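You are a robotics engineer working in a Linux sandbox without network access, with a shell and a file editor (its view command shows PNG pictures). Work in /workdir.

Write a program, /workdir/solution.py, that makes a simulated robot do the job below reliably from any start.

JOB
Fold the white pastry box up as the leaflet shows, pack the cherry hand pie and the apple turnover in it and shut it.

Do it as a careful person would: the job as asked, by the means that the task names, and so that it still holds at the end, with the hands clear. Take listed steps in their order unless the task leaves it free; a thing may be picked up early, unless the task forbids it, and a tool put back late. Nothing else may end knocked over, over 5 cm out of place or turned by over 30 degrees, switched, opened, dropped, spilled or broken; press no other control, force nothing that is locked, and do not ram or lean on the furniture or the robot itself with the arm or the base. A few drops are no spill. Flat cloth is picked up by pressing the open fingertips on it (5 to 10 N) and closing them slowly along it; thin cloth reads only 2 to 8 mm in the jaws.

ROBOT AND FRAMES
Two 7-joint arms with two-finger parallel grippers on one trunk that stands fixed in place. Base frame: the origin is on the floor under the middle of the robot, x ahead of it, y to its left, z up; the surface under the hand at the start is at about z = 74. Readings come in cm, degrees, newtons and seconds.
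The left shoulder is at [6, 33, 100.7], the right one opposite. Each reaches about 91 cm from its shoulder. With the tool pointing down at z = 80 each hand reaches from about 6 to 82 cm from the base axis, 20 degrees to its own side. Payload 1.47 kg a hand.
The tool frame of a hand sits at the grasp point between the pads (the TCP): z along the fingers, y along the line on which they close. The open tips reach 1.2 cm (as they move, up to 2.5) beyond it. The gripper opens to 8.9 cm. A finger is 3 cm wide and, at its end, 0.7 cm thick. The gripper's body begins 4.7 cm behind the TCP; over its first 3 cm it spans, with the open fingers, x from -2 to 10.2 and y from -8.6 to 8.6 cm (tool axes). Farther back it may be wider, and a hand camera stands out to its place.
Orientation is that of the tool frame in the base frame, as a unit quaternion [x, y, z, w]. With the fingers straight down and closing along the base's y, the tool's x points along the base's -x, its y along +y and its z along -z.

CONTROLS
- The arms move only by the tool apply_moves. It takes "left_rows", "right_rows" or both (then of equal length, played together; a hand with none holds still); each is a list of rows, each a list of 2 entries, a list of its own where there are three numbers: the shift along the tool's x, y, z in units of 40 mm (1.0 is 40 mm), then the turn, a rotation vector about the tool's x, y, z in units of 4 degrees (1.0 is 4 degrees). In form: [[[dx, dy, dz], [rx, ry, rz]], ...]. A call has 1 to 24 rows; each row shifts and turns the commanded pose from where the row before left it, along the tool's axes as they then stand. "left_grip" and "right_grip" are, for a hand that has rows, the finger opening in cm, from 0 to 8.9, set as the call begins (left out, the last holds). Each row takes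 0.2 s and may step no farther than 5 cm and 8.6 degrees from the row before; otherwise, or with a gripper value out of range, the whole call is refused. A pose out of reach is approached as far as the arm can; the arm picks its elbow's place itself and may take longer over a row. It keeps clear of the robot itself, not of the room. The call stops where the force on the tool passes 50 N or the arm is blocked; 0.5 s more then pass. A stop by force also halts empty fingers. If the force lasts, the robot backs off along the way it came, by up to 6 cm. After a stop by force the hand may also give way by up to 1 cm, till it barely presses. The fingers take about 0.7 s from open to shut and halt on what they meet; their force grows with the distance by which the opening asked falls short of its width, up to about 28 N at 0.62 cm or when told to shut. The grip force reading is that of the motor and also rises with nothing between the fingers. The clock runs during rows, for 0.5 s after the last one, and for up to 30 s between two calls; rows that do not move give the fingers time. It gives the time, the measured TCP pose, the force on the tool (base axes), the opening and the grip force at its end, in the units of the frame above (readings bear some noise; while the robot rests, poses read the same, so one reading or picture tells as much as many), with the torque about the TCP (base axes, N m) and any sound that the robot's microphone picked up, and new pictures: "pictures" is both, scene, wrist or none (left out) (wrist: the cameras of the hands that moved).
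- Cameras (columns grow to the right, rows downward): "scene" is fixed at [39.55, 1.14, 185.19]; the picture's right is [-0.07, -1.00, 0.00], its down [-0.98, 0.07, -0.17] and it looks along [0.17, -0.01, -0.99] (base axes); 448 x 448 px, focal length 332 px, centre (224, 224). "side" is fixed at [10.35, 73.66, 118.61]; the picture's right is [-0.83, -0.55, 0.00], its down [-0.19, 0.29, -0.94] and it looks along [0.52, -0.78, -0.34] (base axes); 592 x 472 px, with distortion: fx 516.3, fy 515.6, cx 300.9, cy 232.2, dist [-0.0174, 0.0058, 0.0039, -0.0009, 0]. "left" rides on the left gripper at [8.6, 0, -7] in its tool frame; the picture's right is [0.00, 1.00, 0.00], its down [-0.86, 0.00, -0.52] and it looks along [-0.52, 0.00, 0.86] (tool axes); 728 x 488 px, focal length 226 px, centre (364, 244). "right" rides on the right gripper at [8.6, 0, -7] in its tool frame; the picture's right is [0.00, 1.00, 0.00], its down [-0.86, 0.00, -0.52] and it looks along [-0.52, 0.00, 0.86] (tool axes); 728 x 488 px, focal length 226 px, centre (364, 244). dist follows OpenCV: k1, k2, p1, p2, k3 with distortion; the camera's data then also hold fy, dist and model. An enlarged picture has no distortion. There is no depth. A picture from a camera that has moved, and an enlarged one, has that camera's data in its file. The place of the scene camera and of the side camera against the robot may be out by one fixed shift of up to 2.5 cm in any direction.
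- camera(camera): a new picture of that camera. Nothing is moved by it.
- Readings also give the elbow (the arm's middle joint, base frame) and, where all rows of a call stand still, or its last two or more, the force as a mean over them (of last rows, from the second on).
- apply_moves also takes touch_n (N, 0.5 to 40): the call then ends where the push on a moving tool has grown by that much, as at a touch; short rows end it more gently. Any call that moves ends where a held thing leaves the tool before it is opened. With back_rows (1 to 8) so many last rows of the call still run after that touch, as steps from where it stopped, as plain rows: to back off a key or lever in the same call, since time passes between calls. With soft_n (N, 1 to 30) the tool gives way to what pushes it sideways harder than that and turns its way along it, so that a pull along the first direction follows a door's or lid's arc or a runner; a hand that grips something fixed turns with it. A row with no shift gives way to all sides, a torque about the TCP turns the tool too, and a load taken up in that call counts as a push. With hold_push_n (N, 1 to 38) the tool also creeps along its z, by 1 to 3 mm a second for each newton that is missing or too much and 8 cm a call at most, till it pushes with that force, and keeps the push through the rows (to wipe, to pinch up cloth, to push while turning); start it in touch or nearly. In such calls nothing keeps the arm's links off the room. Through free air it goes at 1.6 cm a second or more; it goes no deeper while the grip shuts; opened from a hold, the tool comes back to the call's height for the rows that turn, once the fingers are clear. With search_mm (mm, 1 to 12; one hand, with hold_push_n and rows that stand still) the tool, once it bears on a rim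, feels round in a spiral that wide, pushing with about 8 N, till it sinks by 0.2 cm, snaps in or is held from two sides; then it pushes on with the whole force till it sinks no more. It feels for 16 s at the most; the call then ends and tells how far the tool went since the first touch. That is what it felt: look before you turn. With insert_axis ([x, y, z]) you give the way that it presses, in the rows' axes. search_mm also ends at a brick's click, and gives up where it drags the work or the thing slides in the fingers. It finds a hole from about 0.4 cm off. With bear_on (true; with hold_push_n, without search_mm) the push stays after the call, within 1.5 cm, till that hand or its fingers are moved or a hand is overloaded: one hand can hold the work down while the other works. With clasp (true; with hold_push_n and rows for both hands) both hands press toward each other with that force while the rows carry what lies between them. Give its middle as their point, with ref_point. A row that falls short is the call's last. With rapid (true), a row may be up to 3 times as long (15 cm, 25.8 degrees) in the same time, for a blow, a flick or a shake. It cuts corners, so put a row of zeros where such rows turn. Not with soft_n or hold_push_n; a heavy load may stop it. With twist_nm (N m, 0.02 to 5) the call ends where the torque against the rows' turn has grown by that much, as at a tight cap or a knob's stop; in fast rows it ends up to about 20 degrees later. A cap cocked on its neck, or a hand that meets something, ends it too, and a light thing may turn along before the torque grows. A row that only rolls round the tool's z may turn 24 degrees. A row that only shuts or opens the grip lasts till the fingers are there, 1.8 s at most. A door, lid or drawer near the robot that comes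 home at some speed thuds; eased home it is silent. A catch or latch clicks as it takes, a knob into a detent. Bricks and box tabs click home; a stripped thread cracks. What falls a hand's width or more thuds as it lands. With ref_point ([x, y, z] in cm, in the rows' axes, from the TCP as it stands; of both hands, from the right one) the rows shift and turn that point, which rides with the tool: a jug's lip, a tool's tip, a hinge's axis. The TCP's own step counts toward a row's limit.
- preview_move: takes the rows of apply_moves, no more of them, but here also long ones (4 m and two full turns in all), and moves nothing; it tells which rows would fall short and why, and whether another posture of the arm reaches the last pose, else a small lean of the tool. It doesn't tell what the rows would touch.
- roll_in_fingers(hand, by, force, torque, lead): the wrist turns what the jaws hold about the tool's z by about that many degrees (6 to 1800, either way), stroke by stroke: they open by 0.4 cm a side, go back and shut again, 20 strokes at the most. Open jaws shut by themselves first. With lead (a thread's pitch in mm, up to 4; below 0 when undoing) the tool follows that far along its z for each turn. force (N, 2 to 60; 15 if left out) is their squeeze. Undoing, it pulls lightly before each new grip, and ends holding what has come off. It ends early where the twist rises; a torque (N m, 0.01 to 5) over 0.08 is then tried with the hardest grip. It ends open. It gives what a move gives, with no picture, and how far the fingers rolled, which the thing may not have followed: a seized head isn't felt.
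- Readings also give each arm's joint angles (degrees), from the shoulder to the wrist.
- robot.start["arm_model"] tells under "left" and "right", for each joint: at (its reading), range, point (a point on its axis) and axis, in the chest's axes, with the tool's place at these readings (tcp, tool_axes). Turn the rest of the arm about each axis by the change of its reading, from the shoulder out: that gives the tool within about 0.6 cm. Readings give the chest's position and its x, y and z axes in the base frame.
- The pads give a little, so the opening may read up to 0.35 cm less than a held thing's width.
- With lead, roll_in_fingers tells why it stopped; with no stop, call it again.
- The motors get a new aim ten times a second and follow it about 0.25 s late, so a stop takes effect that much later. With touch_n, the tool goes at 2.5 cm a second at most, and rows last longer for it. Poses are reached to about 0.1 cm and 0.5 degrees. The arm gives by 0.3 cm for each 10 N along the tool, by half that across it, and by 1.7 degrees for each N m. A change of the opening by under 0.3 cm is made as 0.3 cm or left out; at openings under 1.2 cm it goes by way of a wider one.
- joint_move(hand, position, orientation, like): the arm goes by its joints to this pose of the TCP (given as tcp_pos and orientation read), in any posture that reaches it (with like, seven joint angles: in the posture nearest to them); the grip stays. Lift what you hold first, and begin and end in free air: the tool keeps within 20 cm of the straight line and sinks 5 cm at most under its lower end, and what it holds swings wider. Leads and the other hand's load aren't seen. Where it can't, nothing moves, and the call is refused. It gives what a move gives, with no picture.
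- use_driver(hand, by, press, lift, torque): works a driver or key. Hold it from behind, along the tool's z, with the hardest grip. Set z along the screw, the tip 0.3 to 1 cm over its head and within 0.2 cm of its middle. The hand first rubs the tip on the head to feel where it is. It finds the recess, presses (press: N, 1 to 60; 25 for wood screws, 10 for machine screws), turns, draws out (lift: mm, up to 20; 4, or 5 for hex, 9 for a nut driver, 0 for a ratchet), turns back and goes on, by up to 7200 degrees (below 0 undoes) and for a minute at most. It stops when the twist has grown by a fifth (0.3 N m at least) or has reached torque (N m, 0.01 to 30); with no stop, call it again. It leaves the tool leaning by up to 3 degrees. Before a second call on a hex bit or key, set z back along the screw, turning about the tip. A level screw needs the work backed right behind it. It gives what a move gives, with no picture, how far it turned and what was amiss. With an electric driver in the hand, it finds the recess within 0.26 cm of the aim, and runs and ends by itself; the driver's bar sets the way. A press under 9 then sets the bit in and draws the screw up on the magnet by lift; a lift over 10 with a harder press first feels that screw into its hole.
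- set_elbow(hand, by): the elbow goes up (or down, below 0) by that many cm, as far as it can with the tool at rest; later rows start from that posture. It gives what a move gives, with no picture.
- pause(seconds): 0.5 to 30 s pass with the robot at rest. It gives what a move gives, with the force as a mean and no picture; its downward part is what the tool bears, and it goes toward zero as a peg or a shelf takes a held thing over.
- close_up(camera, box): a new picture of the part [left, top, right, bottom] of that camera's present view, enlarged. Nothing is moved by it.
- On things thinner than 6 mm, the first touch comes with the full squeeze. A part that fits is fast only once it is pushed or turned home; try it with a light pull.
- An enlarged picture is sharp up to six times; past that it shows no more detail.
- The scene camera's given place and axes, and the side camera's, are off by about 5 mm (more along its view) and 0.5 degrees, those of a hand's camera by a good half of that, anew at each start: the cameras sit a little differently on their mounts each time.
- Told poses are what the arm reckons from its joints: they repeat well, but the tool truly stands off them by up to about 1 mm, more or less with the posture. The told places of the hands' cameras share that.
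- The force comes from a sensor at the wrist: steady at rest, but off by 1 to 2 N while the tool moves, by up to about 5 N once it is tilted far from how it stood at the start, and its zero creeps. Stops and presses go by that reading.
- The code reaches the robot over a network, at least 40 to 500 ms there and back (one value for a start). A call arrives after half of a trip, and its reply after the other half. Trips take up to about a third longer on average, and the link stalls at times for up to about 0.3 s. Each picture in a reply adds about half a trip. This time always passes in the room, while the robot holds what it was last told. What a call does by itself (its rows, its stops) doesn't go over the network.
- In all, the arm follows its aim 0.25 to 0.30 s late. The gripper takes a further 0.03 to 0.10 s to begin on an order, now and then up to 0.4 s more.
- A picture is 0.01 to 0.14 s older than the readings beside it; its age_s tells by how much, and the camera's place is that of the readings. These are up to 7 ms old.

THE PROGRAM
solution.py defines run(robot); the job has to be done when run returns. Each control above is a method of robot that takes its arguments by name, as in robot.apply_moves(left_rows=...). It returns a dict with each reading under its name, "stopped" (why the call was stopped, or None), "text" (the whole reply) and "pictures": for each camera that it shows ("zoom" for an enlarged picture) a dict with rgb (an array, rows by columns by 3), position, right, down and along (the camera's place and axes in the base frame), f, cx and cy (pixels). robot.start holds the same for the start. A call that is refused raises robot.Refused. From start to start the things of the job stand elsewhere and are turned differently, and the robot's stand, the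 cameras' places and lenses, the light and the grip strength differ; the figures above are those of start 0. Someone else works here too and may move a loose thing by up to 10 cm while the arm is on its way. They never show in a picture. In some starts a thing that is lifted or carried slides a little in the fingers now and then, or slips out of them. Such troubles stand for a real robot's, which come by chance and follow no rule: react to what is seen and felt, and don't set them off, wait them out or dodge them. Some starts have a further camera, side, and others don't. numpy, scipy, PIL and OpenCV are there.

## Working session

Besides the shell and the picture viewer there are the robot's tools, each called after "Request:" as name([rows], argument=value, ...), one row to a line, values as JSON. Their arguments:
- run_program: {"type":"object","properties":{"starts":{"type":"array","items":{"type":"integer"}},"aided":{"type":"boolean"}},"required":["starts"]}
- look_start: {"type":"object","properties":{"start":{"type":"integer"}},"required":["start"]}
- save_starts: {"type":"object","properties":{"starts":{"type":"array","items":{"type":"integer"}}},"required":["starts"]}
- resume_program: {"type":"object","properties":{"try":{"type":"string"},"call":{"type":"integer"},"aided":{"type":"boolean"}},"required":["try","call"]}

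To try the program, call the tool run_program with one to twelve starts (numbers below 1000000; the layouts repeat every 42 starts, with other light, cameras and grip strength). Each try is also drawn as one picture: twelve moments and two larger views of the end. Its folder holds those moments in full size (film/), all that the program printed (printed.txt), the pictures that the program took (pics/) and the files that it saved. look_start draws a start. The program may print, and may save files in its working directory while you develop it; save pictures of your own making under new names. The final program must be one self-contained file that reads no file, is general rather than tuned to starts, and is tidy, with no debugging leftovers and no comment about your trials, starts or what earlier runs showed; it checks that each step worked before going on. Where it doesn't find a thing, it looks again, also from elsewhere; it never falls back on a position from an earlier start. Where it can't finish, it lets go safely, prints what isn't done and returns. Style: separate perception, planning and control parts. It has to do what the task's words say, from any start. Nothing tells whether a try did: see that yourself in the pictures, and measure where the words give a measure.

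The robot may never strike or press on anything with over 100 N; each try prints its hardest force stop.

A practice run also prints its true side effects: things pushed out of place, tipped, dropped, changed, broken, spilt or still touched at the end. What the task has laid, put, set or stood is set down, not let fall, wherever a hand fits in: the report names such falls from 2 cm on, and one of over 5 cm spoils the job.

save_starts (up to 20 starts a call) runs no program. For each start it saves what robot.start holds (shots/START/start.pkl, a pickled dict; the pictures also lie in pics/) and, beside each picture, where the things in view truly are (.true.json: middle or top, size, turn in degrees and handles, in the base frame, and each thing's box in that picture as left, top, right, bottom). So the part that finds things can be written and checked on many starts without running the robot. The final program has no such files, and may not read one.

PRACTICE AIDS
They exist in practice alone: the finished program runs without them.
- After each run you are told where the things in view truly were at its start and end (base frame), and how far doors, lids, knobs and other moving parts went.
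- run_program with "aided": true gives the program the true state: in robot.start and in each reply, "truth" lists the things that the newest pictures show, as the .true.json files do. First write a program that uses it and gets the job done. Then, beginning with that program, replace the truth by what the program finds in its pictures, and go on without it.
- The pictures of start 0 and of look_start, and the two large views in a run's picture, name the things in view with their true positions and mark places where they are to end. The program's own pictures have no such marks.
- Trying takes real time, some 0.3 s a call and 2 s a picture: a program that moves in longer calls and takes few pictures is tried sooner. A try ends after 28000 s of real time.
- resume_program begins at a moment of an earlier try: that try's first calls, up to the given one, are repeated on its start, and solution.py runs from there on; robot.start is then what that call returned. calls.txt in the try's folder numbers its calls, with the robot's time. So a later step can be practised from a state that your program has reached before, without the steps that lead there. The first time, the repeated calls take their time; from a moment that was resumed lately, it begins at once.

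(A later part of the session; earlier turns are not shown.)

```bash
cd /workdir; cat src/c1_model.py
```

```text
# ======================================================================
# Perception
# ======================================================================

Panel = namedtuple("Panel", "parent hinge outward outline")
Marks = namedtuple("Marks", "panel point along inward crease")
Edges = namedtuple("Edges", "mark point along pixel normal skyline")

EAR_OUTLINES = {FRONT: [(9.3, EAR_V), (14.42, EAR_V), (14.42, 12.8), (13.45, 14.71), (9.3, 14.71)],
                BACK: [(9.3, EAR_V), (14.39, EAR_V), (14.39, 12.65), (13.35, 14.58), (9.3, 14.58)]}
WING_OUTLINE = [(0.0, 0.4), (1.0, 0.68), (1.7, 1.08), (2.78, 2.22), (3.7, 3.62),
                (WING_HEIGHT, 5.56), (WING_HEIGHT, 14.84), (0.0, 16.72)]
TAB_LENGTH = 0.19
MARK_SPACING = 0.45
MOUNT_DOUBT = np.full(6, 0.3)
WORK_MIDDLE = (54.0, 0.0)
NARROW, WIDE = (3.0, 3.0, 6.0), (13.0, 13.0, 30.0)

# Ways in which the chains of panels at the front and at the back tend to stand.
POSTURES = {("front wall", "rim", "inner wall"): [(0, 0, 0), (14, 0, 0), (41, 0, 0),
                                                  (41, 0, 40), (52, 35, 76), (90, 90, 90)],
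            ("back wall", "lid"): [(2, -2), (25, -2), (5, 25), (22, 38), (45, 36), (60, 55), (88, 70), (88, 92)]}


def mirrored(half):
    """A whole outline from its half with u > 0."""
    return [*half, *((-u, v) for u, v in reversed(half))]


def cut_blank():
    """The panels as they lie in the flat blank, each after the one that it hangs on."""
    panels = {}

    def add(name, parent, outward, hinge, outline):
        outline = np.array([(u, v, 0.0) for u, v in outline])
        if np.cross(outline[1] - outline[0], outline[2] - outline[1])[2] < 0.0:
            outline = outline[::-1]
        outward = np.array([*outward, 0.0])
        panels[name] = Panel(parent, hinge * outward, outward, outline)

    top, rim, inner = HALF_U + SIDE_HEIGHT, HALF_V + WALL_HEIGHT, HALF_V + WALL_HEIGHT + RIM
    add("base", None, (0, 0), 0.0, mirrored([(HALF_U, -HALF_V), (HALF_U, HALF_V)]))
    for side in (NEAR, FAR):
        add(SIDE[side], "base", (side, 0), HALF_U,
            [(side * u, v) for u, v in ((HALF_U, -EAR_V), (top, -EAR_V), (top, EAR_V), (HALF_U, EAR_V))])
        for end in (FRONT, BACK):
            add(EAR[side, end], SIDE[side], (0, end), EAR_V, [(side * u, end * v) for u, v in EAR_OUTLINES[end]])
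    add("front wall", "base", (0, -1), HALF_V, mirrored([(HALF_U, -HALF_V), (HALF_U, -rim)]))
    add("rim", "front wall", (0, -1), rim, mirrored([(8.95, -rim), (8.95, -inner)]))
    add("inner wall", "rim", (0, -1), inner, mirrored([(8.9, -inner), (8.65, 0.03 - inner - INNER_HEIGHT)]))
    add("back wall", "base", (0, 1), HALF_V, mirrored([(HALF_U, HALF_V), (HALF_U, LID_V)]))
    add("lid", "back wall", (0, 1), LID_V, mirrored([(LID_HALF_U, LID_V), (LID_HALF_U, FLAP_V)]))
    add("flap", "lid", (0, 1), FLAP_V, mirrored([(8.3, FLAP_V), (7.15, FLAP_V + FLAP_HEIGHT)]))
    for side in (NEAR, FAR):
        add(WING[side], "lid", (side, 0), LID_HALF_U,
            [(side * (LID_HALF_U + depth), LID_V + distance) for depth, distance in WING_OUTLINE])
    return [panels[name] for name in ("base", *CREASES)]


PANELS = cut_blank()
PARENTS = [None, *(("base", *CREASES).index(panel.parent) for panel in PANELS[1:])]


def mark_edges():
    """Points along the panels' edges, each with the panel whose crease it lies on (0 for a cut edge)."""
    marks = []
    for index, panel in enumerate(PANELS):
        hinged = [other for other in range(1, len(PANELS)) if index in (other, PARENTS[other])]
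        for start, end in zip(panel.outline, np.roll(panel.outline, -1, axis=0)):
            along, count = unit(end - start), int(np.linalg.norm(end - start) / MARK_SPACING)
            crease = [other for other in hinged
                      if np.allclose((np.array([start, end]) - PANELS[other].hinge) @ PANELS[other].outward, 0.0)]
            marks += [(index, start + (step + 0.5) / count * (end - start), along, np.cross(UP, along), sum(crease))
                      for step in range(count)]
    marks = Marks(*map(np.array, zip(*marks)))
    u, v, _ = marks.point.T
    marks.point[(v < -20.0) & (np.abs(np.abs(u) - 5.05) < 1.75), 1] -= TAB_LENGTH
    return marks


def lineage():
    """For each panel, the creases that move it."""
    moves = np.zeros((len(PANELS), len(PANELS)), bool)
    for index in range(1, len(PANELS)):
        moves[index] = moves[PARENTS[index]]
        moves[index, index] = True
    return moves[:, 1:]


MARKS = mark_edges()
MOVED_BY = lineage()


class Card:
    """The panels of a box, placed in the room."""

    def __init__(self, box):
        self.box = box
        self.folds = np.array([0.0, *(box.angles[crease] for crease in CREASES)])
        axes, origins = [box.axes], [box.at(0.0, 0.0, CARD / 2)]
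        for panel, parent, angle in zip(PANELS[1:], PARENTS[1:], self.folds[1:]):
            fold = turn(np.cross(panel.outward, UP), angle)
            axes.append(axes[parent] @ fold)
            origins.append(origins[parent] + axes[parent] @ (panel.hinge - fold @ panel.hinge))
        self.axes, self.origins = np.array(axes), np.array(origins)

    def place(self, index, points):
        return self.origins[index] + points @ self.axes[index].T

    def hides(self, eye, points):
        """Which of some points lie behind a panel."""
        hidden = np.zeros(len(points), bool)
        for panel, axes, origin in zip(PANELS, self.axes, self.origins):
            start, ends = (eye - origin) @ axes, (points - origin) @ axes
            behind = np.flatnonzero(ends[:, 2] * np.sign(start[2]) < -0.02)
            hits = start + (ends[behind] - start) * (start[2] / (start[2] - ends[behind, 2]))[:, None]
            inward = np.cross(UP, np.roll(panel.outline, -1, axis=0) - panel.outline)
            hidden[behind] |= (hits @ inward.T > (panel.outline * inward).sum(axis=1)).all(axis=1)
        return hidden

    def cover(self, view):
        """The pixels that the card covers."""
        mask = np.zeros(view.hidden.shape, np.uint8)
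        for index, panel in enumerate(PANELS):
            pixels, depth = view.project(self.place(index, panel.outline))
            if depth.min() > 1.0:
                cv2.fillConvexPoly(mask, np.round(16.0 * pixels).astype(np.int32), 1, shift=4)
        return mask

    def edges(self, view):
        """The marks that show in a view; those on the skyline have no card beyond them."""
        axes = self.axes[MARKS.panel]
        point, along, inward = (np.einsum("nij,nj->ni", axes, flat) for flat in MARKS[1:4])
        point = point + self.origins[MARKS.panel]
        fold = self.folds[MARKS.crease]
        face = np.sign(((view.eye - point) * axes[:, :, 2]).sum(axis=1))
        mitre = np.tan(np.radians(np.clip(fold, -100.0, 100.0)) / 2)
        point = point + CARD / 2 * face[:, None] * (axes[:, :, 2] + mitre[:, None] * inward)
        pixel, depth = view.project(point)
        tangent = view.project(point + 0.05 * along)[0] - pixel
        normal = tangent[:, ::-1] * (1.0, -1.0) / (np.linalg.norm(tangent, axis=1, keepdims=True) + 1e-9)
        normal *= np.sign(((pixel - view.project(point + 0.05 * inward)[0]) * normal).sum(axis=1, keepdims=True))
        cover = self.cover(view)
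        shown = ((depth > 3.0) & ~view.lookup(view.hidden, pixel, True) & ~self.hides(view.eye, point)
                 & ((MARKS.crease == 0) | (np.abs(fold) > 25.0)) & (view.lookup(cover, pixel - 2.5 * normal, 0) > 0))
        skyline = view.lookup(cover, pixel + 3.0 * normal, 0) == 0
        return Edges(np.flatnonzero(shown), *(column[shown] for column in (point, along, pixel, normal, skyline)))

    def motions(self, edges):
        """How the marks move with the box's x, y and heading and with each crease, per cm or degree."""
        points = edges.point
        motions = np.zeros((len(points), 3 + len(CREASES), 3))
        motions[:, 0, 0] = motions[:, 1, 1] = 1.0
        motions[:, 2] = np.radians(np.cross(UP, points - self.box.origin))
        for index, panel in enumerate(PANELS[1:], 1):
            axis = self.box.sense * self.axes[index] @ np.cross(panel.outward, UP)
            motions[:, 2 + index] = np.radians(np.cross(axis, points - self.place(index, panel.hinge)))
        motions[:, 3:] *= MOVED_BY[MARKS.panel[edges.mark], :, None]
        return motions


class View:
    """A picture with its camera.  `mount` is how that camera sits off its told place (cm and degrees)."""

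    def __init__(self, camera, picture, robot_parts, mount):
        self.camera, self.f = camera, picture["f"]
        self.middle = np.array([picture["cx"], picture["cy"]]) - 0.5
        self.told = (np.array(picture["position"], float),
                     Rotation.from_matrix(np.array([picture[key] for key in ("right", "down", "along")]).T).as_matrix())
        self.remount(mount)
        self.rgb = cv2.GaussianBlur(picture["rgb"].astype(np.float32), (0, 0), 0.6)
        rows, columns = np.indices(self.rgb.shape[:2])
        rays = np.dstack([(np.dstack([columns, rows]) - self.middle) / self.f, np.ones(rows.shape)]) @ self.axes.T
        rays /= np.linalg.norm(rays, axis=2, keepdims=True)
        self.hidden = np.zeros(rows.shape, bool)
        for centre, radius in robot_parts:
            distance = np.linalg.norm(centre - self.eye)
            if distance > 1.3 * radius:
                self.hidden |= rays @ (centre - self.eye) > np.sqrt(distance ** 2 - radius ** 2)
        ground = self.eye + rays * ((TABLE_HEIGHT - self.eye[2]) / np.minimum(rays[..., 2:], -0.01))
        red, blue = self.rgb[..., 0], self.rgb[..., 2]
        self.brown = (blue < 0.6 * red) & (red > 70.0) & ~self.hidden
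        self.wood = self.brown & (np.abs(ground[..., :2] - WORK_MIDDLE) < (22.0, 52.0)).all(axis=2)
        if self.wood.sum() < 500:
            self.wood = ~self.hidden
        wood = np.percentile((blue / (red + 1.0))[self.wood], 35.0)
        # The blue that is left when the wood's share is taken off: high on card, and nil on wood in any light.
        self.white = blue - wood * red
        self.bright = red + 25.0
        self.shade = np.log(self.rgb.mean(axis=2) + 10.0)

    def remount(self, mount):
        position, axes = self.told
        self.eye = position + axes @ mount[:3]
        self.axes = axes @ Rotation.from_rotvec(np.radians(mount[3:])).as_matrix()

    def project(self, points):
        local = (points - self.eye) @ self.axes
        return self.middle + self.f * local[..., :2] / np.maximum(local[..., 2:], 0.1), local[..., 2]

    @staticmethod
    def lookup(image, pixels, outside):
        index = np.round(pixels).astype(int)
        within = np.clip(index, 0, np.array(image.shape[::-1]) - 1)
        return np.where((within == index).all(axis=-1), image[within[..., 1], within[..., 0]], outside)

    def card_map(self, blur):
        """From -1 on wood to 1 on card, and 0 where the robot is in the way."""
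        card = np.clip((self.white / self.bright - 0.17) / 0.08, -1.0, 1.0)
        return cv2.GaussianBlur(np.where(self.hidden, 0.0, card).astype(np.float32), (0, 0), blur)

    def over_wood(self, image):
        """How far an image exceeds what is usual on the wood, both on the whole table and nearby."""
        usual = np.median(image[self.wood])
        nearby = ndimage.median_filter(np.where(self.brown, image, usual)[4::8, 4::8], 21)
        return image - np.maximum(cv2.resize(nearby, image.shape[::-1]), usual)

    def crust_map(self):
        """From 0 on wood and card to 1 on pastry, which has less green and blue than wood of the same redness."""
        red, green, blue = np.moveaxis(self.rgb, 2, 0)
        no_blue = self.over_wood(0.0016 * red - (blue + 4.0) / (red + 1.0))
        no_green = 0.0011 * red - (green + 4.0) / (red + 1.0)
        no_green -= np.median(no_green[self.wood])
        crust = np.minimum(np.minimum((no_blue - 0.045) / 0.06, (no_green + 0.02) / 0.04), (red - 40.0) / 25.0)
        return np.clip(np.minimum(crust, (green / (red + 1.0) - 0.22) / 0.1), 0.0, 1.0).astype(np.float32)

    def match(self, edges, radius):
        """Search across each edge for its like in the picture.  Gives the offsets and strengths of the finds."""
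        offsets = np.arange(-radius - 2.5, radius + 2.6, 0.5)
        across = (edges.pixel[:, None] + offsets[:, None] * edges.normal[:, None]).astype(np.float32)
        beside = (edges.normal[:, None, ::-1] * (1.0, -1.0)).astype(np.float32)
        white, bright, shade = (sum(cv2.remap(image, across + step * beside, None, cv2.INTER_LINEAR,
                                              borderMode=cv2.BORDER_REPLICATE) for step in (-1, 0, 1)) / 3.0
                                for image in (self.white, self.bright, self.shade))

        def at(profile, offset):
            first = 5 + int(2 * offset)
            return profile[:, first:first + len(offsets) - 10]

        pale = white / bright
        on_card = np.clip((at(pale, -2.5) - 0.05) / 0.08, 0.0, 1.0)
        off_card = np.clip((0.42 - at(pale, 2.5)) / 0.15, 0.0, 1.0)
        outer = (at(white, -1.0) - at(white, 1.0)) / at(bright, -2.0) / 0.22 * on_card * off_card
        inner = np.abs(at(shade, -1.0) - at(shade, 1.0)) / 0.22 * on_card
        response = np.where(edges.skyline[:, None], np.maximum(outer, 0.5 * np.minimum(inner, 1.0) * off_card), inner)
        offsets, rows = offsets[5:-5], np.arange(len(response))
        peaks = response >= ndimage.maximum_filter1d(response, 3, axis=1)
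        best = np.argmax(np.clip(response, 0.0, 1.0) * peaks * (1.0 - 0.5 * (offsets / radius) ** 2), axis=1)
        before, peak, after = (response[rows, np.clip(best + step, 0, len(offsets) - 1)] for step in (-1, 0, 1))
        fine = np.clip(0.25 * (after - before) / (2 * peak - before - after + 1e-6), -0.25, 0.25)
        strength = np.clip(peak, 0.0, 1.0) * (np.abs(offsets[best]) < radius)
        return offsets[best] + fine, np.where(at(pale, -2.5).max(axis=1) < 0.05, -1.0, strength)


def state_of(box):
    return np.array([*box.origin[:2], box.heading, *(box.angles[crease] for crease in CREASES)])


def box_from(state, table):
    return Box((*state[:2], table), state[2], dict(zip(CREASES, state[3:])))


def judge(box, views):
    """How well the pictures bear a box out: the sum of the evidence, and the share of its skyline that is found."""
    card, evidence, found = Card(box), 0.0, []
    for view in views:
        edges = card.edges(view)
        if len(edges.mark):
            offset, strength = view.match(edges, 3.0)
            support = np.where(strength < 0.0, -0.7, strength * (1.0 - (offset / 3.0) ** 2))
            evidence += np.where(edges.skyline, support - 0.35, 0.6 * (support - 0.2)).sum()
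            found += list(support[edges.skyline] > 0.3)
    return evidence, np.sum(found) / max(len(found), 50)


def refine(box, prior, doubt, views, radii, mounts=None):
    """Pull the model's edges onto those in the pictures, keeping near a prior state as far as `doubt` says.

    If `mounts` are given, they are fitted too.
    """
    cameras = list(mounts or ())
    state = np.concatenate([state_of(box), *(mounts[camera] for camera in cameras)])
    stiffness = np.concatenate([doubt, *[MOUNT_DOUBT] * len(cameras)]) ** -2.0
    prior = np.concatenate([prior, np.zeros(6 * len(cameras))])
    size = len(doubt)
    for radius in radii:
        card, rows, offsets, weights = Card(box), [], [], []
        for view in views:
            edges = card.edges(view)
            if not len(edges.mark):
                continue
            offset, strength = view.match(edges, radius)
            rays = edges.point - view.eye
            depth = rays @ view.axes[:, 2]
            slant = ((edges.pixel - view.middle) * edges.normal).sum(axis=1)
            pull = np.c_[view.f * edges.normal, -slant] @ view.axes.T / depth[:, None]
            row = np.zeros((len(pull), len(state)))
            row[:, :size] = np.einsum("nkj,nj->nk", card.motions(edges), pull)
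            if view.camera in cameras:
                first = size + 6 * cameras.index(view.camera)
                row[:, first:first + 6] = -np.c_[pull @ view.axes, np.radians(np.cross(rays, pull)) @ view.axes]
            rows.append(row)
            offsets.append(offset)
            weights.append(np.clip(strength - 0.25, 0.0, None) * np.where(edges.skyline, 1.0, 0.35))
        if not rows:
            break
        rows, offsets, weights = map(np.concatenate, (rows, offsets, weights))
        away, step = prior - state, np.zeros(len(state))
        away[2] = wrap(away[2])
        for scale in radius * np.array([1.0, 0.5, 0.3, 0.3]):
            robust = weights / (1.0 + ((offsets - rows @ step) / scale) ** 2) ** 2 / max(1.0, radius / 3.0) ** 2
            step = np.linalg.solve(rows.T @ (robust[:, None] * rows) + np.diag(stiffness),
                                   rows.T @ (robust * offsets) + stiffness * away)
        state = state + step
        box = box_from(state[:size], box.origin[2])
        for index, camera in enumerate(cameras):
            mounts[camera] = state[size + 6 * index:size + 6 * index + 6]
        for view in views:
            if view.camera in cameras:
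                view.remount(mounts[view.camera])
    return box


def scan(box, views, spans, steps):
    """Slide and turn a box over a grid (x, y, heading) to where it best covers card and leaves wood free."""
    grid = np.stack(np.meshgrid(*(np.arange(-(span // step), span // step + 1) * step
                                  for span, step in zip(spans[:2], steps[:2]))), axis=-1).reshape(-1, 1, 2)
    spins = np.arange(-(spans[2] // steps[2]), spans[2] // steps[2] + 1) * steps[2]
    card, scores = Card(box), np.zeros((len(spins), len(grid)))
    for view in views:
        points, signs = probes(card, view, 0.8 * steps[0])
        card_map = view.card_map(0.3 * steps[0] * view.f / np.linalg.norm(box.origin - view.eye))
        for index, spin in enumerate(spins):
            turned = box.origin + (points - box.origin) @ turn(UP, spin).T
            pixels, _ = view.project(turned + np.pad(grid, ((0, 0), (0, 0), (0, 1))))
            scores[index] += view.lookup(card_map, pixels, 0.0) @ signs
    spin, place = np.unravel_index(scores.argmax(), scores.shape)
    return Box(box.origin + (*grid[place, 0], 0.0), box.heading + spins[spin], box.angles)


def probes(card, view, margin):
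    """Points a little inside (+1) and outside (-1) of the card's skyline as a camera would see it."""
    marks = slice(None, None, 4)
    axes = card.axes[MARKS.panel[marks]]
    point, inward = (np.einsum("nij,nj->ni", axes, flat[marks]) for flat in (MARKS.point, MARKS.inward))
    point = point + card.origins[MARKS.panel[marks]]
    inside, outside = point + margin * inward, point - margin * inward
    clear = ~card.hides(view.eye, view.eye + 3.0 * (outside - view.eye))
    return np.concatenate([inside[clear], outside[clear]]), np.repeat([1.0, -1.0], clear.sum())


def seek_angle(box, crease, expected, views):
    """The box with one crease at the angle that the pictures bear out best."""
    lever = {"back wall": 24.0, "lid": 18.0, "front wall": 11.0}.get(crease, 6.0)
    low = -80.0 if crease in EAR.values() else -3.0
    boxes = [box] + [box.folded({crease: angle}) for angle in np.arange(low, 112.0, 28.0 / lever)]
    return max(boxes, key=lambda trial: judge(trial, views)[0] - 0.1 * min(abs(trial.angles[crease] - expected), 40.0))


def fit_box(expected, loose, views, spans=NARROW):
    """The box near an expected one that the pictures bear out best.  The `loose` creases may stand at any angle."""
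    doubt = np.array([3.0, 3.0, 6.0, *(15.0 if crease in loose else 2.0 for crease in CREASES)])
    prior = state_of(expected)
    box = scan(expected, views, spans, (1.0, 1.0, 3.0))
    prior[:3] = state_of(box)[:3]
    box = refine(box, prior, doubt, views, (8.0, 6.0, 4.0))
    for chain, postures in POSTURES.items():
        if set(chain) <= set(loose):
            starts = [box.folded(dict(zip(chain, posture))) for posture in postures]
            rivals = [refine(start, state_of(start), doubt, views, (8.0, 6.0, 4.0)) for start in starts]
            box = max([box, *rivals], key=lambda trial: judge(trial, views)[0] + 5.0 * (trial is box))
            for crease in chain:
                prior[3 + CREASES.index(crease)] = box.angles[crease]
    for index, crease in enumerate(CREASES):
        if crease in loose and crease != "rim":
            box = seek_angle(box, crease, prior[3 + index], views)
            box = refine(box, prior, doubt, views, (4.0,))
    return refine(box, prior, doubt, views, (4.0, 3.0, 3.0, 2.0))
```

```bash
cd /workdir; cat src/e_job.py | head -400
```

```text
# ======================================================================
# The job
# ======================================================================


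class Job:
    """The steps of the job.  The front hand works at the front wall, the rear hand at the lid."""

    def __init__(self, robot):
        self.body = Body(robot)
        self.eyes = Eyes(self.body)
        self.table = TABLE_HEIGHT
        self.box = self.edge = self.stations = self.station = self.front = self.rear = self.holder = None
        self.pastries, self.packed, self.standing = {}, {}, np.zeros((0, 3))
        self.free, self.loose = set(CREASES), set()
        self.steps = [
            ("finding the blank and the pastries", self.survey),
            ("laying the blank at the table's edge", lambda: self.place(self.stations.tray, DRAGGED)),
            ("folding the sides up", self.fold_sides),
            ("turning the ears in", self.fold_ears),
            ("raising the front wall", self.raise_front_wall),
            ("locking the inner wall", self.lock_inner_wall),
            ("raising the back wall", self.raise_back_wall),
            ("folding the lid's wings and flap", self.fold_lid),
            ("standing the lid up", self.stand_lid),
            (f"packing the {PIE}", lambda: self.pack(PIE)),
            (f"packing the {TURNOVER}", lambda: self.pack(TURNOVER)),
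            ("shutting the box", self.shut)]

    # ----- means that many steps share -----

    def angle(self, crease):
        return self.box.angles[crease]

    def expect(self, angles):
        """Note where some creases should stand now; the next look measures them afresh."""
        self.box.angles.update(angles)
        self.loose.update(angles)

    def other(self, arm):
        return self.rear if arm is self.front else self.front

    def lid_stands(self):
        return self.angle("back wall") > 30.0 and self.angle("lid") < 80.0

    def withdraw(self, *arms):
        """Take some hands to where they look at the box."""
        height = 33.0 if self.lid_stands() else 25.0
        if self.holder in arms:
            self.holder = None
        goals = {arm: look_pose(arm, self.box, -21.0 if arm is self.front else 20.0, height) for arm in arms}
        self.body.withdraw(goals, self.table + height - 8.0)

    def overlook(self, y):
        """Take both hands to where they see the whole table."""
        self.holder = None
        self.body.withdraw({arm: survey_pose(arm, y) for arm in self.body.arms}, self.table + 33.0)

    def take_stock(self, y):
        """Look at the whole table and note what stands at its back.  Gives the views."""
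        self.overlook(y)
        views = self.eyes.overview()
        self.standing = find_standing(views, self.box, self.edge)
        return views

    def obstacles(self):
        return np.concatenate([self.standing, lid_footprint(self.box)]) if self.lid_stands() else self.standing

    def look(self, *arms):
        """Measure the box from above with some hands, by default with those that do not hold it."""
        arms = arms or [arm for arm in self.body.arms if arm is not self.holder]
        box = self.measure(arms)
        if box is None and len(arms) < 2:
            box = self.measure(self.body.arms)
        if box is None:
            self.overlook(SURVEY_PLACES[0])
            found = self.eyes.search(self.box, self.free, self.eyes.overview())
            if found is None:
                raise Trouble("the box is not to be seen")
            self.box = found
            box = self.measure(self.body.arms) or found
        self.box, self.loose = box, set()

    def measure(self, arms):
        self.withdraw(*arms)
        return self.eyes.measure(self.box, self.loose, self.free, [self.eyes.view(arm.name) for arm in arms])

    def hold(self, arm):
        """Pin the base to the table with one hand, and measure the box with the other."""
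        if self.holder is not arm:
            outward = (FRONT if arm is self.front else BACK) * self.box.v
            self.press(arm, pose_at(self.box.origin + 4.0 * outward, aim(leaning(outward, 22.0), outward)))

    def press(self, arm, pose, force=20.0):
        """Press on the card with one hand, and measure the box with the other."""
        other = self.other(arm)
        if self.holder is other:
            self.withdraw(other)
        self.holder = None
        arm.travel(shifted(pose, 1.1 * UP), self.table + 15.0, grip=0.0)
        arm.bear(force)
        self.holder, spot = arm, self.box.local(pose[0] + TIP * pose[1][:, 2])
        self.look()
        if self.holder is not arm or np.linalg.norm(level(self.box.local(arm.tip) - spot)) > 2.5:
            raise Trouble("the box moved away under the hand")

    def back_off(self):
        """Part the fingers and lift the hands, the upper one first."""
        self.holder = None
        for arm in sorted(self.body.arms, key=lambda arm: -arm.tip[2]):
            goal = arm.raised(arm.pose, min(arm.pose[0][2] + 16.0, self.table + 33.0))
            arm.stay(3, grip=float(np.clip(arm.gap + 1.2, 3.0, 8.9)))
            try:
                arm.move(goal, 2.0)
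            except Trouble:
                arm.straighten(arm.within_reach((goal[0], aim(-UP, AHEAD))))

    def repeat(self, action, done, failure, tries=3):
        """Do something till the box shows that it has worked."""
        for attempt in range(tries):
            if done():
                return
            try:
                action(attempt)
            except Trouble as trouble:
                print(f"Trying again, as {trouble}.")
                self.back_off()
                self.loose.update(self.free)
                self.look(*self.body.arms)
        if not done():
            raise Trouble(failure)

    def work(self, action, done, failure, slack=ROUGHLY, tries=3):
        """Repeat an action for which the box has to lie at its station, and closely so once the action has failed."""
        def in_place(attempt):
            self.place(self.station, min(slack, DRAGGED) if attempt else slack)
            action(attempt)

        self.repeat(in_place, done, failure, tries)

    # ----- moving the box -----

    def lies_at(self, station, slack):
        return all(np.less(self.box.offset(station), slack))

    def place(self, station, slack):
        """Slide the box to a station unless it lies near enough, with the pastries out of its way."""
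        self.station = station
        if self.lies_at(station, slack):
            return
        locked = not self.free & TRAY
        slide, near, areas = (self.carry, CARRIED, lid_areas) if locked else (self.drag, DRAGGED, work_areas)
        self.clear(areas(self.box, self.stations))
        self.look()
        self.repeat(lambda _: slide(station), lambda: self.lies_at(station, near), "the box does not slide", 5)

    def clear(self, areas):
        """Move the pastries out of some areas.  Far ones are drawn in too, before the lid rises into the arms' way."""
        self.pastries.update(self.eyes.pastries(self.take_stock(SURVEY_PLACES[0]), self.pastries, self.table))
        for name in [name for name in self.pastries if name not in self.packed]:
            if self.station is self.stations.lid:
                self.fetch(name, ARM_REACH + 1.0)
            for _ in range(3):
                if clearance(self.pastries[name].outline, areas) > 1.5:
                    break
                self.park(name, areas)

    def drag(self, station):
        """Slide the blank with both hands pressed on it."""
        blank = self.box
        spots = drag_spots(blank, station, self.front, self.rear, self.edge)

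        def poses(box, height):
            return {arm: pose_at(box.at(*spot, height), aim(-UP, box.u)) for arm, spot in spots.items()}

        self.body.move({arm: arm.route(pose, self.table + 12.0) for arm, pose in poses(blank, 7.0).items()})
        self.body.approach(poses(blank, 0.6))
        self.body.move({arm: [arm.pose] for arm in spots}, settle=3, hold_push_n=15.0)
        way = [poses(blank.towards(station, share), 0.0) for share in np.linspace(0.2, 1.0, 5)]
        self.body.move({arm: [(level(stop[arm][0]) + arm.pose[0][2] * UP, stop[arm][1]) for stop in way]
                        for arm in spots}, 1.0, hold_push_n=15.0)
        self.box = blank.towards(station)
        self.look()

    def carry(self, station):
        """Slide the box by its locked front wall."""
        box = self.box
        arm = self.front if self.front.reach(tray_grip(box)[0]) < ARM_REACH else self.rear
        aside = self.other(arm)
        self.body.withdraw({aside: survey_pose(aside, 38.0)}, self.table + 33.0)
        arm.travel(tray_grip(box), self.table + 12.0, grip=4.0)
        arm.stay(grip=0.0)
        arm.move(tray_grip(station), 1.5)
        arm.stay(grip=3.0)
        arm.shift(6.0 * UP)
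        self.box = box.towards(station)
        self.look()

    # ----- getting ready -----

    def survey(self):
        """Find the blank, the pastries and the table's edge."""
        for y in SURVEY_PLACES:
            self.overlook(y)
            views = self.eyes.overview()
            self.box = self.box or self.eyes.search(Box(self.table * UP, 90.0), (), views)
            self.pastries = self.eyes.pastries(views, self.pastries, self.table)
            if self.box and len(self.pastries) == 2:
                break
        else:
            raise Trouble("they are not all to be seen")
        self.front, self.rear = self.body.arms[::-self.box.sense]
        self.feel_table()
        self.stations = plan_stations(self.edge, self.table, self.box.sense)
        self.calibrate()

    def feel_table(self):
        """Touch the table's near edge and its top, away from the blank."""
        areas = blank_areas(self.box)
        y = max((-2.0, 2.0, -10.0, 10.0, -18.0, 18.0),
                key=lambda y: min(8.0, clearance([(x, y, 0.0) for x in range(22, 42, 4)], areas)))
        arm, axes = self.body.right if y > 0 else self.body.left, aim(-UP, AHEAD)
        aside = self.other(arm)
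        self.body.move({arm: arm.route(pose_at([22.0, y, self.table + 2.0], axes), self.table + 15.0),
                        aside: aside.route(survey_pose(aside, 35.0), self.table + 15.0)})
        if arm.shift(-3.0 * UP, SLOW, touch_n=3.0) or not arm.shift(28.0 * AHEAD, SLOW, touch_n=3.0):
            raise Trouble("the table's edge is not to be felt")
        arm.shift(-0.6 * AHEAD, SLOW)
        arm.shift(1.2 * AHEAD, 0.1, touch_n=2.0)
        self.edge = arm.tip[0] + BLADE_HALF_WIDTH
        arm.move([shifted(arm.pose, shift) for shift in (-AHEAD, 2.0 * UP - AHEAD, 2.0 * UP + 2.5 * AHEAD)], STEADY)
        if not arm.shift(-2.0 * UP, 0.1, touch_n=2.0):
            raise Trouble("the table's top is not to be felt")
        if abs(arm.tip[2] - self.table) > 0.25:
            self.table = self.box.origin[2] = arm.tip[2]
        self.body.table_corner = (self.edge, self.table)

    def calibrate(self):
        """Look at the flat blank from several sides, to learn how the hands' cameras sit."""
        for _ in range(3):
            views = []
            for spin, height in ((70.0, 14.0), (-70.0, 14.0), (0.0, 24.0)):
                self.body.move({arm: arm.route(study_pose(arm, self.box.at(0.0, v, height), spin), self.table + 14.0)
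                                for arm, v in ((self.front, -12.0), (self.rear, 26.0))})
                views += [self.eyes.view(arm.name) for arm in self.body.arms]
            blank = self.eyes.calibrate(self.box, views)
            if blank:
                self.box = blank
                return
            self.look()
        print("The views of the blank do not agree; the cameras are taken as told.")

    # ----- the tray -----

    def fold_sides(self):
        def crease_far_side(attempt):
            """Lift the rest of the blank against the far side, which then stands off the table."""
            self.press(self.front, pose_at(self.box.at(12.3, -5.0), aim(leaning(-self.box.v, 15.0), self.box.u)), 15.0)
            box, top = self.box, 55.0 + 10.0 * attempt
            self.rear.travel(shifted(blank_lift_pose(box, 0.0), -1.7 * box.u), self.table + 10.0)
            self.rear.move([blank_lift_pose(box, angle) for angle in sweep(0.0, top, 2.0)], 1.0, settle=2)
            self.rear.move([blank_lift_pose(box, angle) for angle in sweep(top, 0.0, 3.5)], 1.5)
            self.rear.shift(-2.0 * box.u)
            self.expect({SIDE[FAR]: 19.0})
            self.look(*self.body.arms)

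        def fold(side, attempt):
            arm = self.front if side == FAR else self.rear
            self.hold(self.other(arm))
            box, start = self.box, min(self.angle(SIDE[side]), 70.0)
            arm.travel(shifted(side_pose(box, side, start), 1.5 * side * box.u), self.table + 10.0)
            arm.move([side_pose(box, side, angle) for angle in sweep(start, 172.0, 6.0)], 1.0, settle=8 + 15 * attempt)
            arm.move([side_pose(box, side, angle) for angle in sweep(172.0, 76.0, 10.0)], 1.5)
            self.expect({SIDE[side]: 88.0, EAR[side, FRONT]: -34.0, EAR[side, BACK]: -34.0})
            self.look()

        self.work(crease_far_side, lambda: self.angle(SIDE[FAR]) > 12.0, "the far side stays flat", AT_THE_EDGE)
        for side, slack in ((FAR, ROUGHLY), (NEAR, AT_THE_EDGE)):
            self.work(lambda attempt: fold(side, attempt), lambda: self.angle(SIDE[side]) > 78.0,
                      f"the {SIDE[side]} does not stay up", slack)

    def fold_ear(self, side, end, top, rest, dwell):
        """Sweep an ear in past its place; it springs back to about `rest`."""
        arm = self.front if end == FRONT else self.rear
        self.hold(self.other(arm))
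        box, start = self.box, self.angle(EAR[side, end]) - 30.0
        arm.travel(ear_pose(box, side, end, start), self.table + 10.0)
        path = [ear_pose(box, side, end, angle) for angle in sweep(start, top, 10.0)]
        if arm.move(path, STEADY, settle=dwell, touch_n=15.0):
            raise Trouble(f"the {EAR[side, end]} catches")
        arm.move([ear_pose(box, side, end, angle) for angle in sweep(top, rest - 12.0, 12.0)], 1.5)
        self.expect({EAR[side, end]: rest, SIDE[side]: self.angle(SIDE[side])})
        self.look()

    def ease_side(self, side, end):
        """Push a side out a little; while it leans in, its ears dig into the card under them."""
        arm = self.front if end == FRONT else self.rear
        self.hold(self.other(arm))
        box, start = self.box, self.angle(SIDE[side])
        arm.travel(easing_pose(box, side, end, start + 14.0), self.table + 10.0)
        arm.move(easing_pose(box, side, end, 84.0), SLOW, settle=2)
        arm.move(easing_pose(box, side, end, 100.0), STEADY)
        self.expect({SIDE[side]: 85.0})
        self.look()

    def fold_ears(self):
        def turn_in(attempt):
            if self.angle(SIDE[side]) > 89.5:
                self.ease_side(side, end)
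            self.fold_ear(side, end, 152.0, 79.0, 2 + 10 * attempt)

        for end in (BACK, FRONT):
            for side in (NEAR, FAR):
                self.work(turn_in, lambda: self.angle(EAR[side, end]) > 65.0, f"the {EAR[side, end]} does not stay in")

    def raise_front_wall(self):
        def crease(attempt):
            """Tip the tray up against the front wall, which then stands off the table."""
            self.press(self.front, pose_at(self.box.at(0.0, -13.0), aim(leaning(-self.box.v, 15.0), self.box.u)), 15.0)
            box, top = self.box, 42.0 + 8.0 * attempt
            grip, upward = side_grip(box)

            def tipped(first, last):
                return [swung(grip, box.at(0.0, -HALF_V, CARD / 2), np.cross(box.v, UP), angle)
                        for angle in sweep(first, last, 4.0)]

            self.rear.move(self.rear.route(shifted(grip, 5.0 * upward), self.table + 12.0), grip=4.0)
            self.rear.approach(grip)
            self.rear.stay(grip=0.0)
            self.rear.move(tipped(0.0, top), STEADY, settle=3)
            self.rear.move(tipped(top, 12.0), 1.5)
            self.holder = None
            self.front.shift(box.along(0.0, -4.0, 9.0))
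            self.rear.move(tipped(12.0, 0.0), 1.5)
            self.rear.stay(grip=3.0)
            self.rear.shift(7.0 * upward)
            self.expect({"front wall": 14.0, SIDE[NEAR]: self.angle(SIDE[NEAR])})
            self.look()

        def lift(attempt):
            self.hold(self.rear)
            box, start = self.box, self.angle("front wall")
            self.front.travel(shifted(front_wall_pose(box, start), -2.0 * box.v), self.table + 14.0)
            self.front.move([front_wall_pose(box, angle) for angle in sweep(start, 90.0, 5.0)], STEADY,
                            settle=2 + 10 * attempt)
            self.front.shift(box.along(0.0, -9.0, 2.0), 2.0)
            self.expect({"front wall": 41.0})
            self.look()

        self.work(crease, lambda: self.angle("front wall") > 8.0, "the front wall stays flat")
        self.work(lift, lambda: self.angle("front wall") > 33.0, "the front wall does not stay up")

    def lock_inner_wall(self):
        def bend(attempt):
            """Pinch the inner wall and turn it against the front wall."""
            self.hold(self.rear)
            box, arm = self.box, self.front
            front, start = self.angle("front wall") + 3.0, self.angle("rim") + self.angle("inner wall")

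            def turning(first, last, count):
                return [inner_wall_grip(box, *angles) for angles in np.linspace(first, last, count)]

            arm.move(arm.route(inner_wall_grip(box, front, start, 11.0), self.table + 16.0), grip=4.5)
            arm.move(inner_wall_grip(box, front, start), 1.5)
            arm.stay(grip=0.0)
            arm.move(turning((front, start), (23.0, 89.0), 14), 1.0, settle=10 + 10 * attempt)
            arm.move(turning((23.0, 89.0), (40.0, 45.0), 6), 1.0)
            arm.stay(grip=4.0)
            arm.move(inner_wall_grip(box, 40.0, 45.0, 10.0), 2.0)
            self.expect({"front wall": 41.0, "rim": 0.0, "inner wall": 40.0})
            self.look(*self.body.arms)

        def square(side):
            """Push a side upright, so that its ear does not stand in the inner wall's way."""
            self.front.travel(upright_pose(self.box, side, 2.5), self.table + 14.0)
            self.front.move(upright_pose(self.box, side, -0.25), SLOW, settle=8)
            self.front.move(upright_pose(self.box, side, 1.5), STEADY)
            self.expect({SIDE[side]: 89.0, EAR[side, FRONT]: 87.0})

        def roll(_):
            """Roll the inner wall over the ears with one hand and press its tabs home with the other."""
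            self.hold(self.rear)
            for side in (NEAR, FAR):
                square(side)
            self.look()
            box, arm, self.body.clicks = self.box, self.front, 0
            arm.travel(jaw_pose(box, 1, -17.0, 7.2, 4.4, 28.0), self.table + 16.0, grip=4.4)
            over = ((-10.0, 7.6, 30.0), (-7.5, 7.0, 35.0), (-5.7, 6.7, 33.0), (-5.3, 5.0, 22.0),
                    (-5.1, 4.0, 15.0), (-5.0, 3.0, 10.0), (-5.0, 2.3, 5.0))
            if arm.move([jaw_pose(box, 1, v, w, 4.4, tilt) for v, w, tilt in over], SLOW, touch_n=16.0):
                raise Trouble("the inner wall catches on the ears")
            for gap, v, w in ((3.2, -9.4, 1.8), (2.2, -9.4, 1.6), (1.3, -9.3, 1.5), (0.75, -9.15, 1.5)):
                arm.move(jaw_pose(box, -1, v, w, gap), 0.5, grip=gap, settle=2)
            press_tabs(box)
            arm.stay(2, grip=3.0)
            arm.shift(8.0 * UP)
            self.box.angles.update(dict.fromkeys(TRAY, 90.0))
            self.expect({"front wall": 90.0, "rim": 90.0, "inner wall": 90.0})
            self.look()
```

```bash
cd /workdir; sed -n 400,722p src/e_job.py
```

```text
        def press_tabs(box):
            """Press on the rim while the jaws shut, to bring the tabs over their slots, and part, to let them in."""
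            self.holder, pusher = None, rim_press_pose(box)
            aside = shifted(pusher, box.along(-3.0, 10.0, 5.0))
            self.rear.move(self.rear.route(aside, self.table + 14.0))
            self.rear.move([shifted(pusher, 2.0 * UP), pusher], 2.5)
            self.rear.shift(-1.8 * UP, 0.15, touch_n=3.0)
            for _ in range(12):
                self.rear.shift(-0.3 * UP, 0.15, settle=1)
                for gap in (0.0, 0.95):
                    if not clicked() and self.rear.force[2] > 14.0:
                        self.front.stay(4, grip=gap)
                if clicked() or self.rear.force[2] > 36.0:
                    break
            self.rear.move([shifted(pusher, UP), aside], 2.0)

        def clicked():
            return self.body.clicks >= 2

        self.work(bend, lambda: self.angle("rim") + self.angle("inner wall") > 28.0, "the inner wall stays straight")
        self.work(roll, lambda: clicked() and self.angle("front wall") > 82.0, "the tabs do not click home")
        self.box.angles.update(dict.fromkeys(TRAY, 90.0))
        self.free -= TRAY

    # ----- the lid -----

    def raise_back_wall(self):
        def lift(attempt):
            self.hold(self.front)
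            box, arm, start = self.box, self.rear, max(0.0, self.angle("back wall") - 4.0)
            arm.travel(shifted(lid_lift_pose(box, start), box.along(-1.0, 2.8)), self.table + 8.0 + 0.4 * start)
            arm.move([lid_lift_pose(box, slope) for slope in sweep(start, 92.0, 3.5)], STEADY, settle=15 + 20 * attempt)
            arm.move([lid_lift_pose(box, slope) for slope in sweep(92.0, 35.0, 6.0)], 1.5)
            arm.shift(box.along(-3.0, 5.0))
            self.expect({"back wall": 27.0})
            self.look()

        for side in (NEAR, FAR):
            self.work(lambda attempt: self.fold_ear(side, BACK, 168.0, 94.0, 10 + 15 * attempt),
                      lambda: self.angle(EAR[side, BACK]) > 86.0, f"the {EAR[side, BACK]} does not stay in")
        self.station = self.stations.lid
        self.work(lift, lambda: self.angle("back wall") > 17.0, "the back wall falls flat again", CARRIED)

    def turn_panel(self, crease, grip, top, rest):
        """Pinch a panel of the raised lid and turn it about its crease; it springs back to about `rest`."""
        self.hold(self.front)
        box, arm, start = self.box, self.rear, self.angle(crease)
        first = grip(box, start)
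        arm.move(arm.route(shifted(first, -7.0 * first[1][:, 2]), self.table + 18.0), grip=5.0)
        arm.move(first, 1.5)
        arm.stay(grip=0.0)
        arm.move([grip(box, angle) for angle in sweep(start, top, 7.0)], 1.0, settle=5)
        arm.move([grip(box, angle) for angle in sweep(top, rest, 8.0)], 1.0)
        arm.stay(2, grip=3.5)
        arm.shift(-6.0 * arm.pose[1][:, 2], 2.0)
        self.expect({crease: rest})
        self.look()

    def fold_lid(self):
        def limp_wings():
            return [side for side in (NEAR, FAR) if self.angle(WING[side]) < 88.0]

        def fold_wings(attempt):
            """Lay the lid flat on the table with one hand and sweep its wings over with the other."""
            box, arm, slope = self.box, self.rear, lid_slope(self.box)
            arm.move(arm.route(look_pose(arm, box, 30.0, 18.0), self.table + 18.0))
            self.holder = None
            self.front.move(self.front.route(lid_press_pose(box, slope + 15.0), self.table + 16.0))
            self.front.move([lid_press_pose(box, angle) for angle in sweep(slope + 15.0, 3.0, 6.0)], SLOW)
            self.front.bear(15.0)
            for side in limp_wings():
                start = max(0.0, self.angle(WING[side]) - 10.0)
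                arm.travel(shifted(wing_pose(box, side, start), 2.0 * side * box.u), self.table + 12.0)
                arm.move([wing_pose(box, side, angle) for angle in sweep(start, 172.0, 6.0)], 1.0,
                         settle=8 + 20 * attempt)
                arm.move([wing_pose(box, side, angle) for angle in sweep(172.0, 70.0, 10.0)], 1.5)
                self.expect({WING[side]: 95.0})
            arm.shift(box.along(0.0, 2.0, 15.0))
            self.front.move([lid_press_pose(box, angle) for angle in sweep(8.0, 40.0, 8.0)], STEADY)
            self.expect({"back wall": 0.8 * self.angle("back wall")})
            self.look()

        self.work(lambda attempt: self.turn_panel(WING[FAR], wing_grip, 85.0, 44.0),
                  lambda: self.angle(WING[FAR]) > 28.0, "the far wing stays flat")
        self.work(lambda attempt: self.turn_panel("flap", flap_grip, 110.0 + 10.0 * attempt, 60.0),
                  lambda: self.angle("flap") > 48.0, "the flap does not stay up")
        self.work(fold_wings, lambda: not limp_wings(), "the wings do not stay up", DRAGGED)

    def steady_tray(self):
        """Set the front hand against the front wall, so that the tray does not slide when the lid is pushed."""
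        stop = backstop_pose(self.box, FRONT)
        self.front.travel(shifted(stop, -1.5 * self.box.v), self.table + 14.0)
        self.front.move(stop, SLOW)

    def stand_lid(self):
        def crease(attempt):
            """Push the lid upright and, unless the back wall lags behind, on over the tray; then let it come back."""
            box, arm, slope = self.box, self.rear, min(lid_slope(self.box), 42.0) - 2.0
            self.steady_tray()
            arm.travel(shifted(lid_end_pose(box, slope), 5.0 * box.v), self.table + max(22.0, 0.6 * lid_slope(box)))
            over = [(back, 3.0, 14.6, 40.0) for back in sweep(50.0, 90.0, 4.0)]
            if self.angle("back wall") > self.angle("lid"):
                over += [(90.0, lid, 12.0, np.interp(lid, [0.0, 60.0], [40.0, 20.0])) for lid in sweep(3.0, 70.0, 3.0)]
            path = [lid_end_pose(box, angle) for angle in sweep(slope, 45.0, 4.0)]
            if arm.move(path + [lid_face_pose(box, *place) for place in over], 1.2, settle=2, touch_n=25.0):
                raise Trouble("the wings catch on the tray")
            arm.stay(5 + 9 * attempt)
            arm.move([lid_face_pose(box, *place) for place in np.linspace(over[-1], (40.0, 30.0, 12.0, 40.0), 10)], 1.5)
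            arm.shift(4.0 * box.v)
            self.front.shift(-1.5 * box.v)
            self.expect({"back wall": 46.0, "lid": 37.0})
            self.look()

        self.station = self.stations.packing
        self.work(crease, lambda: self.angle("back wall") + self.angle("lid") > 62.0,
                  "the lid does not stay up", CARRIED)

    # ----- the pastries -----

    def hand_for(self, name):
        return min(self.body.arms, key=lambda arm: arm.reach(self.pastries[name].centre))

    def spot(self, name, arm):
        """Look for a pastry from where a hand is, and then from elsewhere.  Gives all pastries that show with it."""
        found = self.eyes.pastries([self.eyes.view(arm.name)], self.pastries, self.table, self.pastries[name].centre)
        for y in SURVEY_PLACES:
            if name in found:
                break
            self.overlook(y)
            found = self.eyes.pastries(self.eyes.overview(), self.pastries, self.table)
        if name not in found:
            raise Trouble(f"the {name} is not to be seen")
        return found

    def stays_put(self, name, arm, distance):
        """Look for a pastry from over it.  Returns whether it still lies there, with the hand at the ready."""
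        before, (position, _) = self.pastries[name], arm.pose
        self.pastries[name] = self.spot(name, arm)[name]
        return max(map(np.linalg.norm, (self.pastries[name].centre - before.centre, arm.pose[0] - position))) < distance

    def hover(self, arm, pose, grip):
        """Bring a hand to a pose over the table.  From high up it goes by its joints, to arrive with the elbow up."""
        if arm.tip[2] > self.table + 30.0:
            arm.straighten(arm.raised(pose, self.table + 33.0))
        by_lid = self.lid_stands() and np.linalg.norm(level(pose[0] - self.box.at(0.0, 5.0))) < 22.0
        arm.move(arm.route(pose, self.table + (33.0 if by_lid else 12.0)), grip=grip)

    def fetch(self, name, reach):
        """Rake a pastry in till it lies within some reach of a shoulder, with room round it for the hand."""
        def at_hand():
            hand, pastry = self.hand_for(name), self.pastries[name]
            return (hand.reach(pastry.centre) <= reach
                    and crowding(pastry_grip(hand, pastry, self.standing), PASTRY_GAP, self.standing) < 2.0)

        if at_hand():
            return
        for _ in range(7):
            arm = self.hand_for(name)
            self.hover(arm, peer_pose(arm, self.pastries[name].centre), 3.0)
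            if self.stays_put(name, arm, 3.0):
                if at_hand():
                    return
                self.rake(arm, name)
        raise Trouble(f"the {name} cannot be drawn into reach")

    def pick(self, name, twist):
        """Take a pastry up gently.  Returns the hand that holds it."""
        for _ in range(6):
            self.fetch(name, ARM_REACH + 2.0)
            arm = self.hand_for(name)
            grip = pastry_grip(arm, self.pastries[name], self.obstacles(), twist(arm))
            self.hover(arm, shifted(grip, 10.0 * UP), PASTRY_GAP)
            if not self.stays_put(name, arm, 2.5):
                continue
            grip = pastry_grip(arm, self.pastries[name], self.obstacles(), arm.twist(*arm.pose))
            arm.move(arm.glide(arm.pose, shifted(grip, 7.0 * UP)), 2.5)
            if not arm.move(grip, SLOW, touch_n=2.5) and arm.close_gently(np.ptp(OUTLINES[name][:, 1])):
                return arm
            arm.stay(grip=PASTRY_GAP)
            arm.shift(10.0 * UP)
        raise Trouble(f"the {name} cannot be taken up")

    def rake(self, arm, name):
        pastry = self.pastries[name]
        start, end = rake_path(arm, pastry)
        arm.move(arm.route(shifted(start, 2.5 * UP), self.table + 6.0))
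        if not arm.move(start, SLOW, touch_n=2.5):
            arm.move(end, 1.0)
            self.pastries[name] = pastry._replace(centre=pastry.centre + 0.85 * (end[0] - start[0]))
            arm.shift(1.5 * unit(start[0] - end[0]) + 0.5 * UP, 2.0)
        arm.shift(4.0 * UP)

    def set_down(self, arm, name, legs, floor):
        """Carry the held pastry and lay it down; if something lies under it there, take it back to where it was.

        Gives whether it was still held at the end, and the pastries that show then.
        """
        start, passed = arm.pose, []
        try:
            for leg in legs:
                arm.move(leg, 2.0, loaded=True)
                passed += leg
                arm.raise_elbow(25.0)
        except Trouble as trouble:
            print(f"The {name} was not carried all the way, as {trouble}.")
        if arm.holds() and not arm.lower(start[0][2] + floor):
            arm.move([arm.raised(arm.pose, start[0][2] + 7.0), *reversed(passed)], 2.0)
            arm.lower(start[0][2])
        held = arm.holds()
        arm.stay(2, grip=arm.gap + 1.0)
        self.pastries[name] = Pastry(name, level(arm.pose[0]) + self.table * UP, arm.pose[1][:, 0])
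        arm.move(arm.raised(arm.pose, start[0][2] + 11.0), 2.5)
        found = self.spot(name, arm)
        self.pastries.update(found)
        return held, found

    def park(self, name, areas):
        arm, obstacles = self.pick(name, lambda hand: 0.0), self.obstacles()
        spot = parking_spot(arm, self.pastries[name], areas + blank_areas(self.box), self.edge, obstacles)
        direction = pastry_grip(arm, spot, obstacles, arm.twist(*arm.pose))[1][:, 0]
        self.set_down(arm, name, carry_legs(arm, [arm.pose[0], spot.centre], [], direction, obstacles), 0.05)

    def slot_for(self, name):
        other = PIE if name == TURNOVER else TURNOVER
        half = -self.packed.get(other, 0) or first_half(self.box, self.pastries[name], self.pastries[other])
        return self.box.at(SLOT_U * half, SLOT_V)

    def note_packed(self, pastry):
        self.packed[pastry.name] = FAR if self.box.local(pastry.centre)[0] > 0.0 else NEAR

    def pack(self, name):
        def put_in(_):
            box, slot = self.box, self.slot_for(name)
            self.take_stock(38.0)
            try:
                arm = self.pick(name, lambda hand: hand.twist(slot, aim(-UP, -box.v)))
            except Trouble:
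                if not lies_inside(box, self.pastries[name], -0.3):
                    raise
                print(f"The {name} stays where it lies in the box.")
                self.note_packed(self.pastries[name])
                return
            legs = carry_legs(arm, *way_into(box, arm.pose[0], slot), -box.v, self.obstacles())
            held, found = self.set_down(arm, name, legs, CARD + 0.05)
            self.look(*self.body.arms)
            if held and lies_inside(self.box, found[name]):
                for pastry in found.values():
                    self.packed.pop(pastry.name, None)
                    if lies_inside(self.box, pastry):
                        self.note_packed(pastry)

        self.work(put_in, lambda: name in self.packed, f"the {name} is not in the box", tries=4)

    # ----- shutting -----

    def is_shut(self):
        """Whether the lid lies on the walls and no pastry shows under it."""
        if self.angle("back wall") < 80.0 or self.angle("lid") < 85.0:
            return False
        found = self.eyes.pastries([self.eyes.view(self.front.name)], self.pastries, self.table, self.box.origin)
        return not any(lies_inside(self.box, pastry, -0.3) for pastry in found.values())

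    def lower_lid(self):
        """Push the back wall upright first, so that the wings pass the ears, and then the lid over the tray."""
        box, back, lid = self.box, self.angle("back wall"), self.angle("lid")
        tilt = max(22.0, 102.0 - back - lid)
        way = [*np.linspace((back, lid, 2.0, tilt), (90.0, max(lid, 48.0), 2.0, 22.0), 10),
               (90.0, max(lid, 60.0), 3.5, 20.0), (90.0, 66.0, 6.0, 20.0), (90.0, 66.0, 12.0, 20.0)]
        path = [lid_face_pose(box, *place, camera=-1) for place in way]
        self.steady_tray()
        overhang = LID_LENGTH * max(0.0, cosd(back + lid))
        self.rear.travel(shifted(path[0], (overhang + 3.5) * box.v), self.table + 33.0)
        if self.rear.move(path, 0.8, settle=2, touch_n=25.0):
            raise Trouble("the wings catch on the tray")

    def shut(self):
        def tuck(attempt):
            if attempt:
                self.loose.update(self.free)
            self.look(*self.body.arms)
            self.stand_lid()
            self.place(self.station, ROUGHLY)
            box = self.box
            self.lower_lid()
            self.front.shift(box.along(0.0, -4.0, 10.0))
            self.front.move(tuck_pose(box, 62.0, 40.0))
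            self.front.move([tuck_pose(box, 66.0, flap) for flap in sweep(50.0, 72.0, 4.0)], SLOW)
            stop = backstop_pose(box, BACK)
            self.rear.move([shifted(self.rear.pose, box.along(0.0, 4.0, 4.0)), shifted(stop, box.along(0.0, 2.0, 8.0)),
                            shifted(stop, 2.0 * box.v)])
            self.rear.move(stop, 0.5)
            way = ((66.0, 90.0), (68.0, 104.0), (76.0, 104.0), (81.0, 100.0), (81.0, 88.0))
            self.front.move([tuck_pose(box, lid, flap) for lid, flap in way], 0.3, settle=1)
            self.front.shift(box.along(0.0, -2.0, 0.2), 0.5)
            self.rear.shift(box.along(0.0, 6.0, 8.0))
            self.front.shift(box.along(0.0, -3.0, 9.0))
            self.front.move([pose_at(box.at(0.0, -6.0, height), aim(-UP, -box.v)) for height in (14.0, 10.0)])
            self.front.move(pose_at(box.at(0.0, -6.0, 5.3), aim(-UP, -box.v)), 0.3, touch_n=8.0)
            self.expect({"back wall": 88.0, "lid": 92.0, "flap": 87.0})
            self.look()

        for name in self.pastries:
            self.pack(name)
        self.repeat(tuck, self.is_shut, "the lid does not stay shut")

    def let_go(self):
        try:
            self.back_off()
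        except Trouble as trouble:
            print(f"The hands are not clear, as {trouble}.")


def run(robot):
    job = Job(robot)
    for index, (_, step) in enumerate(job.steps):
        try:
            step()
        except Trouble as trouble:
            job.let_go()
            print(f"Stopped, as {trouble}. Not done: {'; '.join(name for name, _ in job.steps[index:])}.")
            return
    print("The box is folded, packed and shut.")
```

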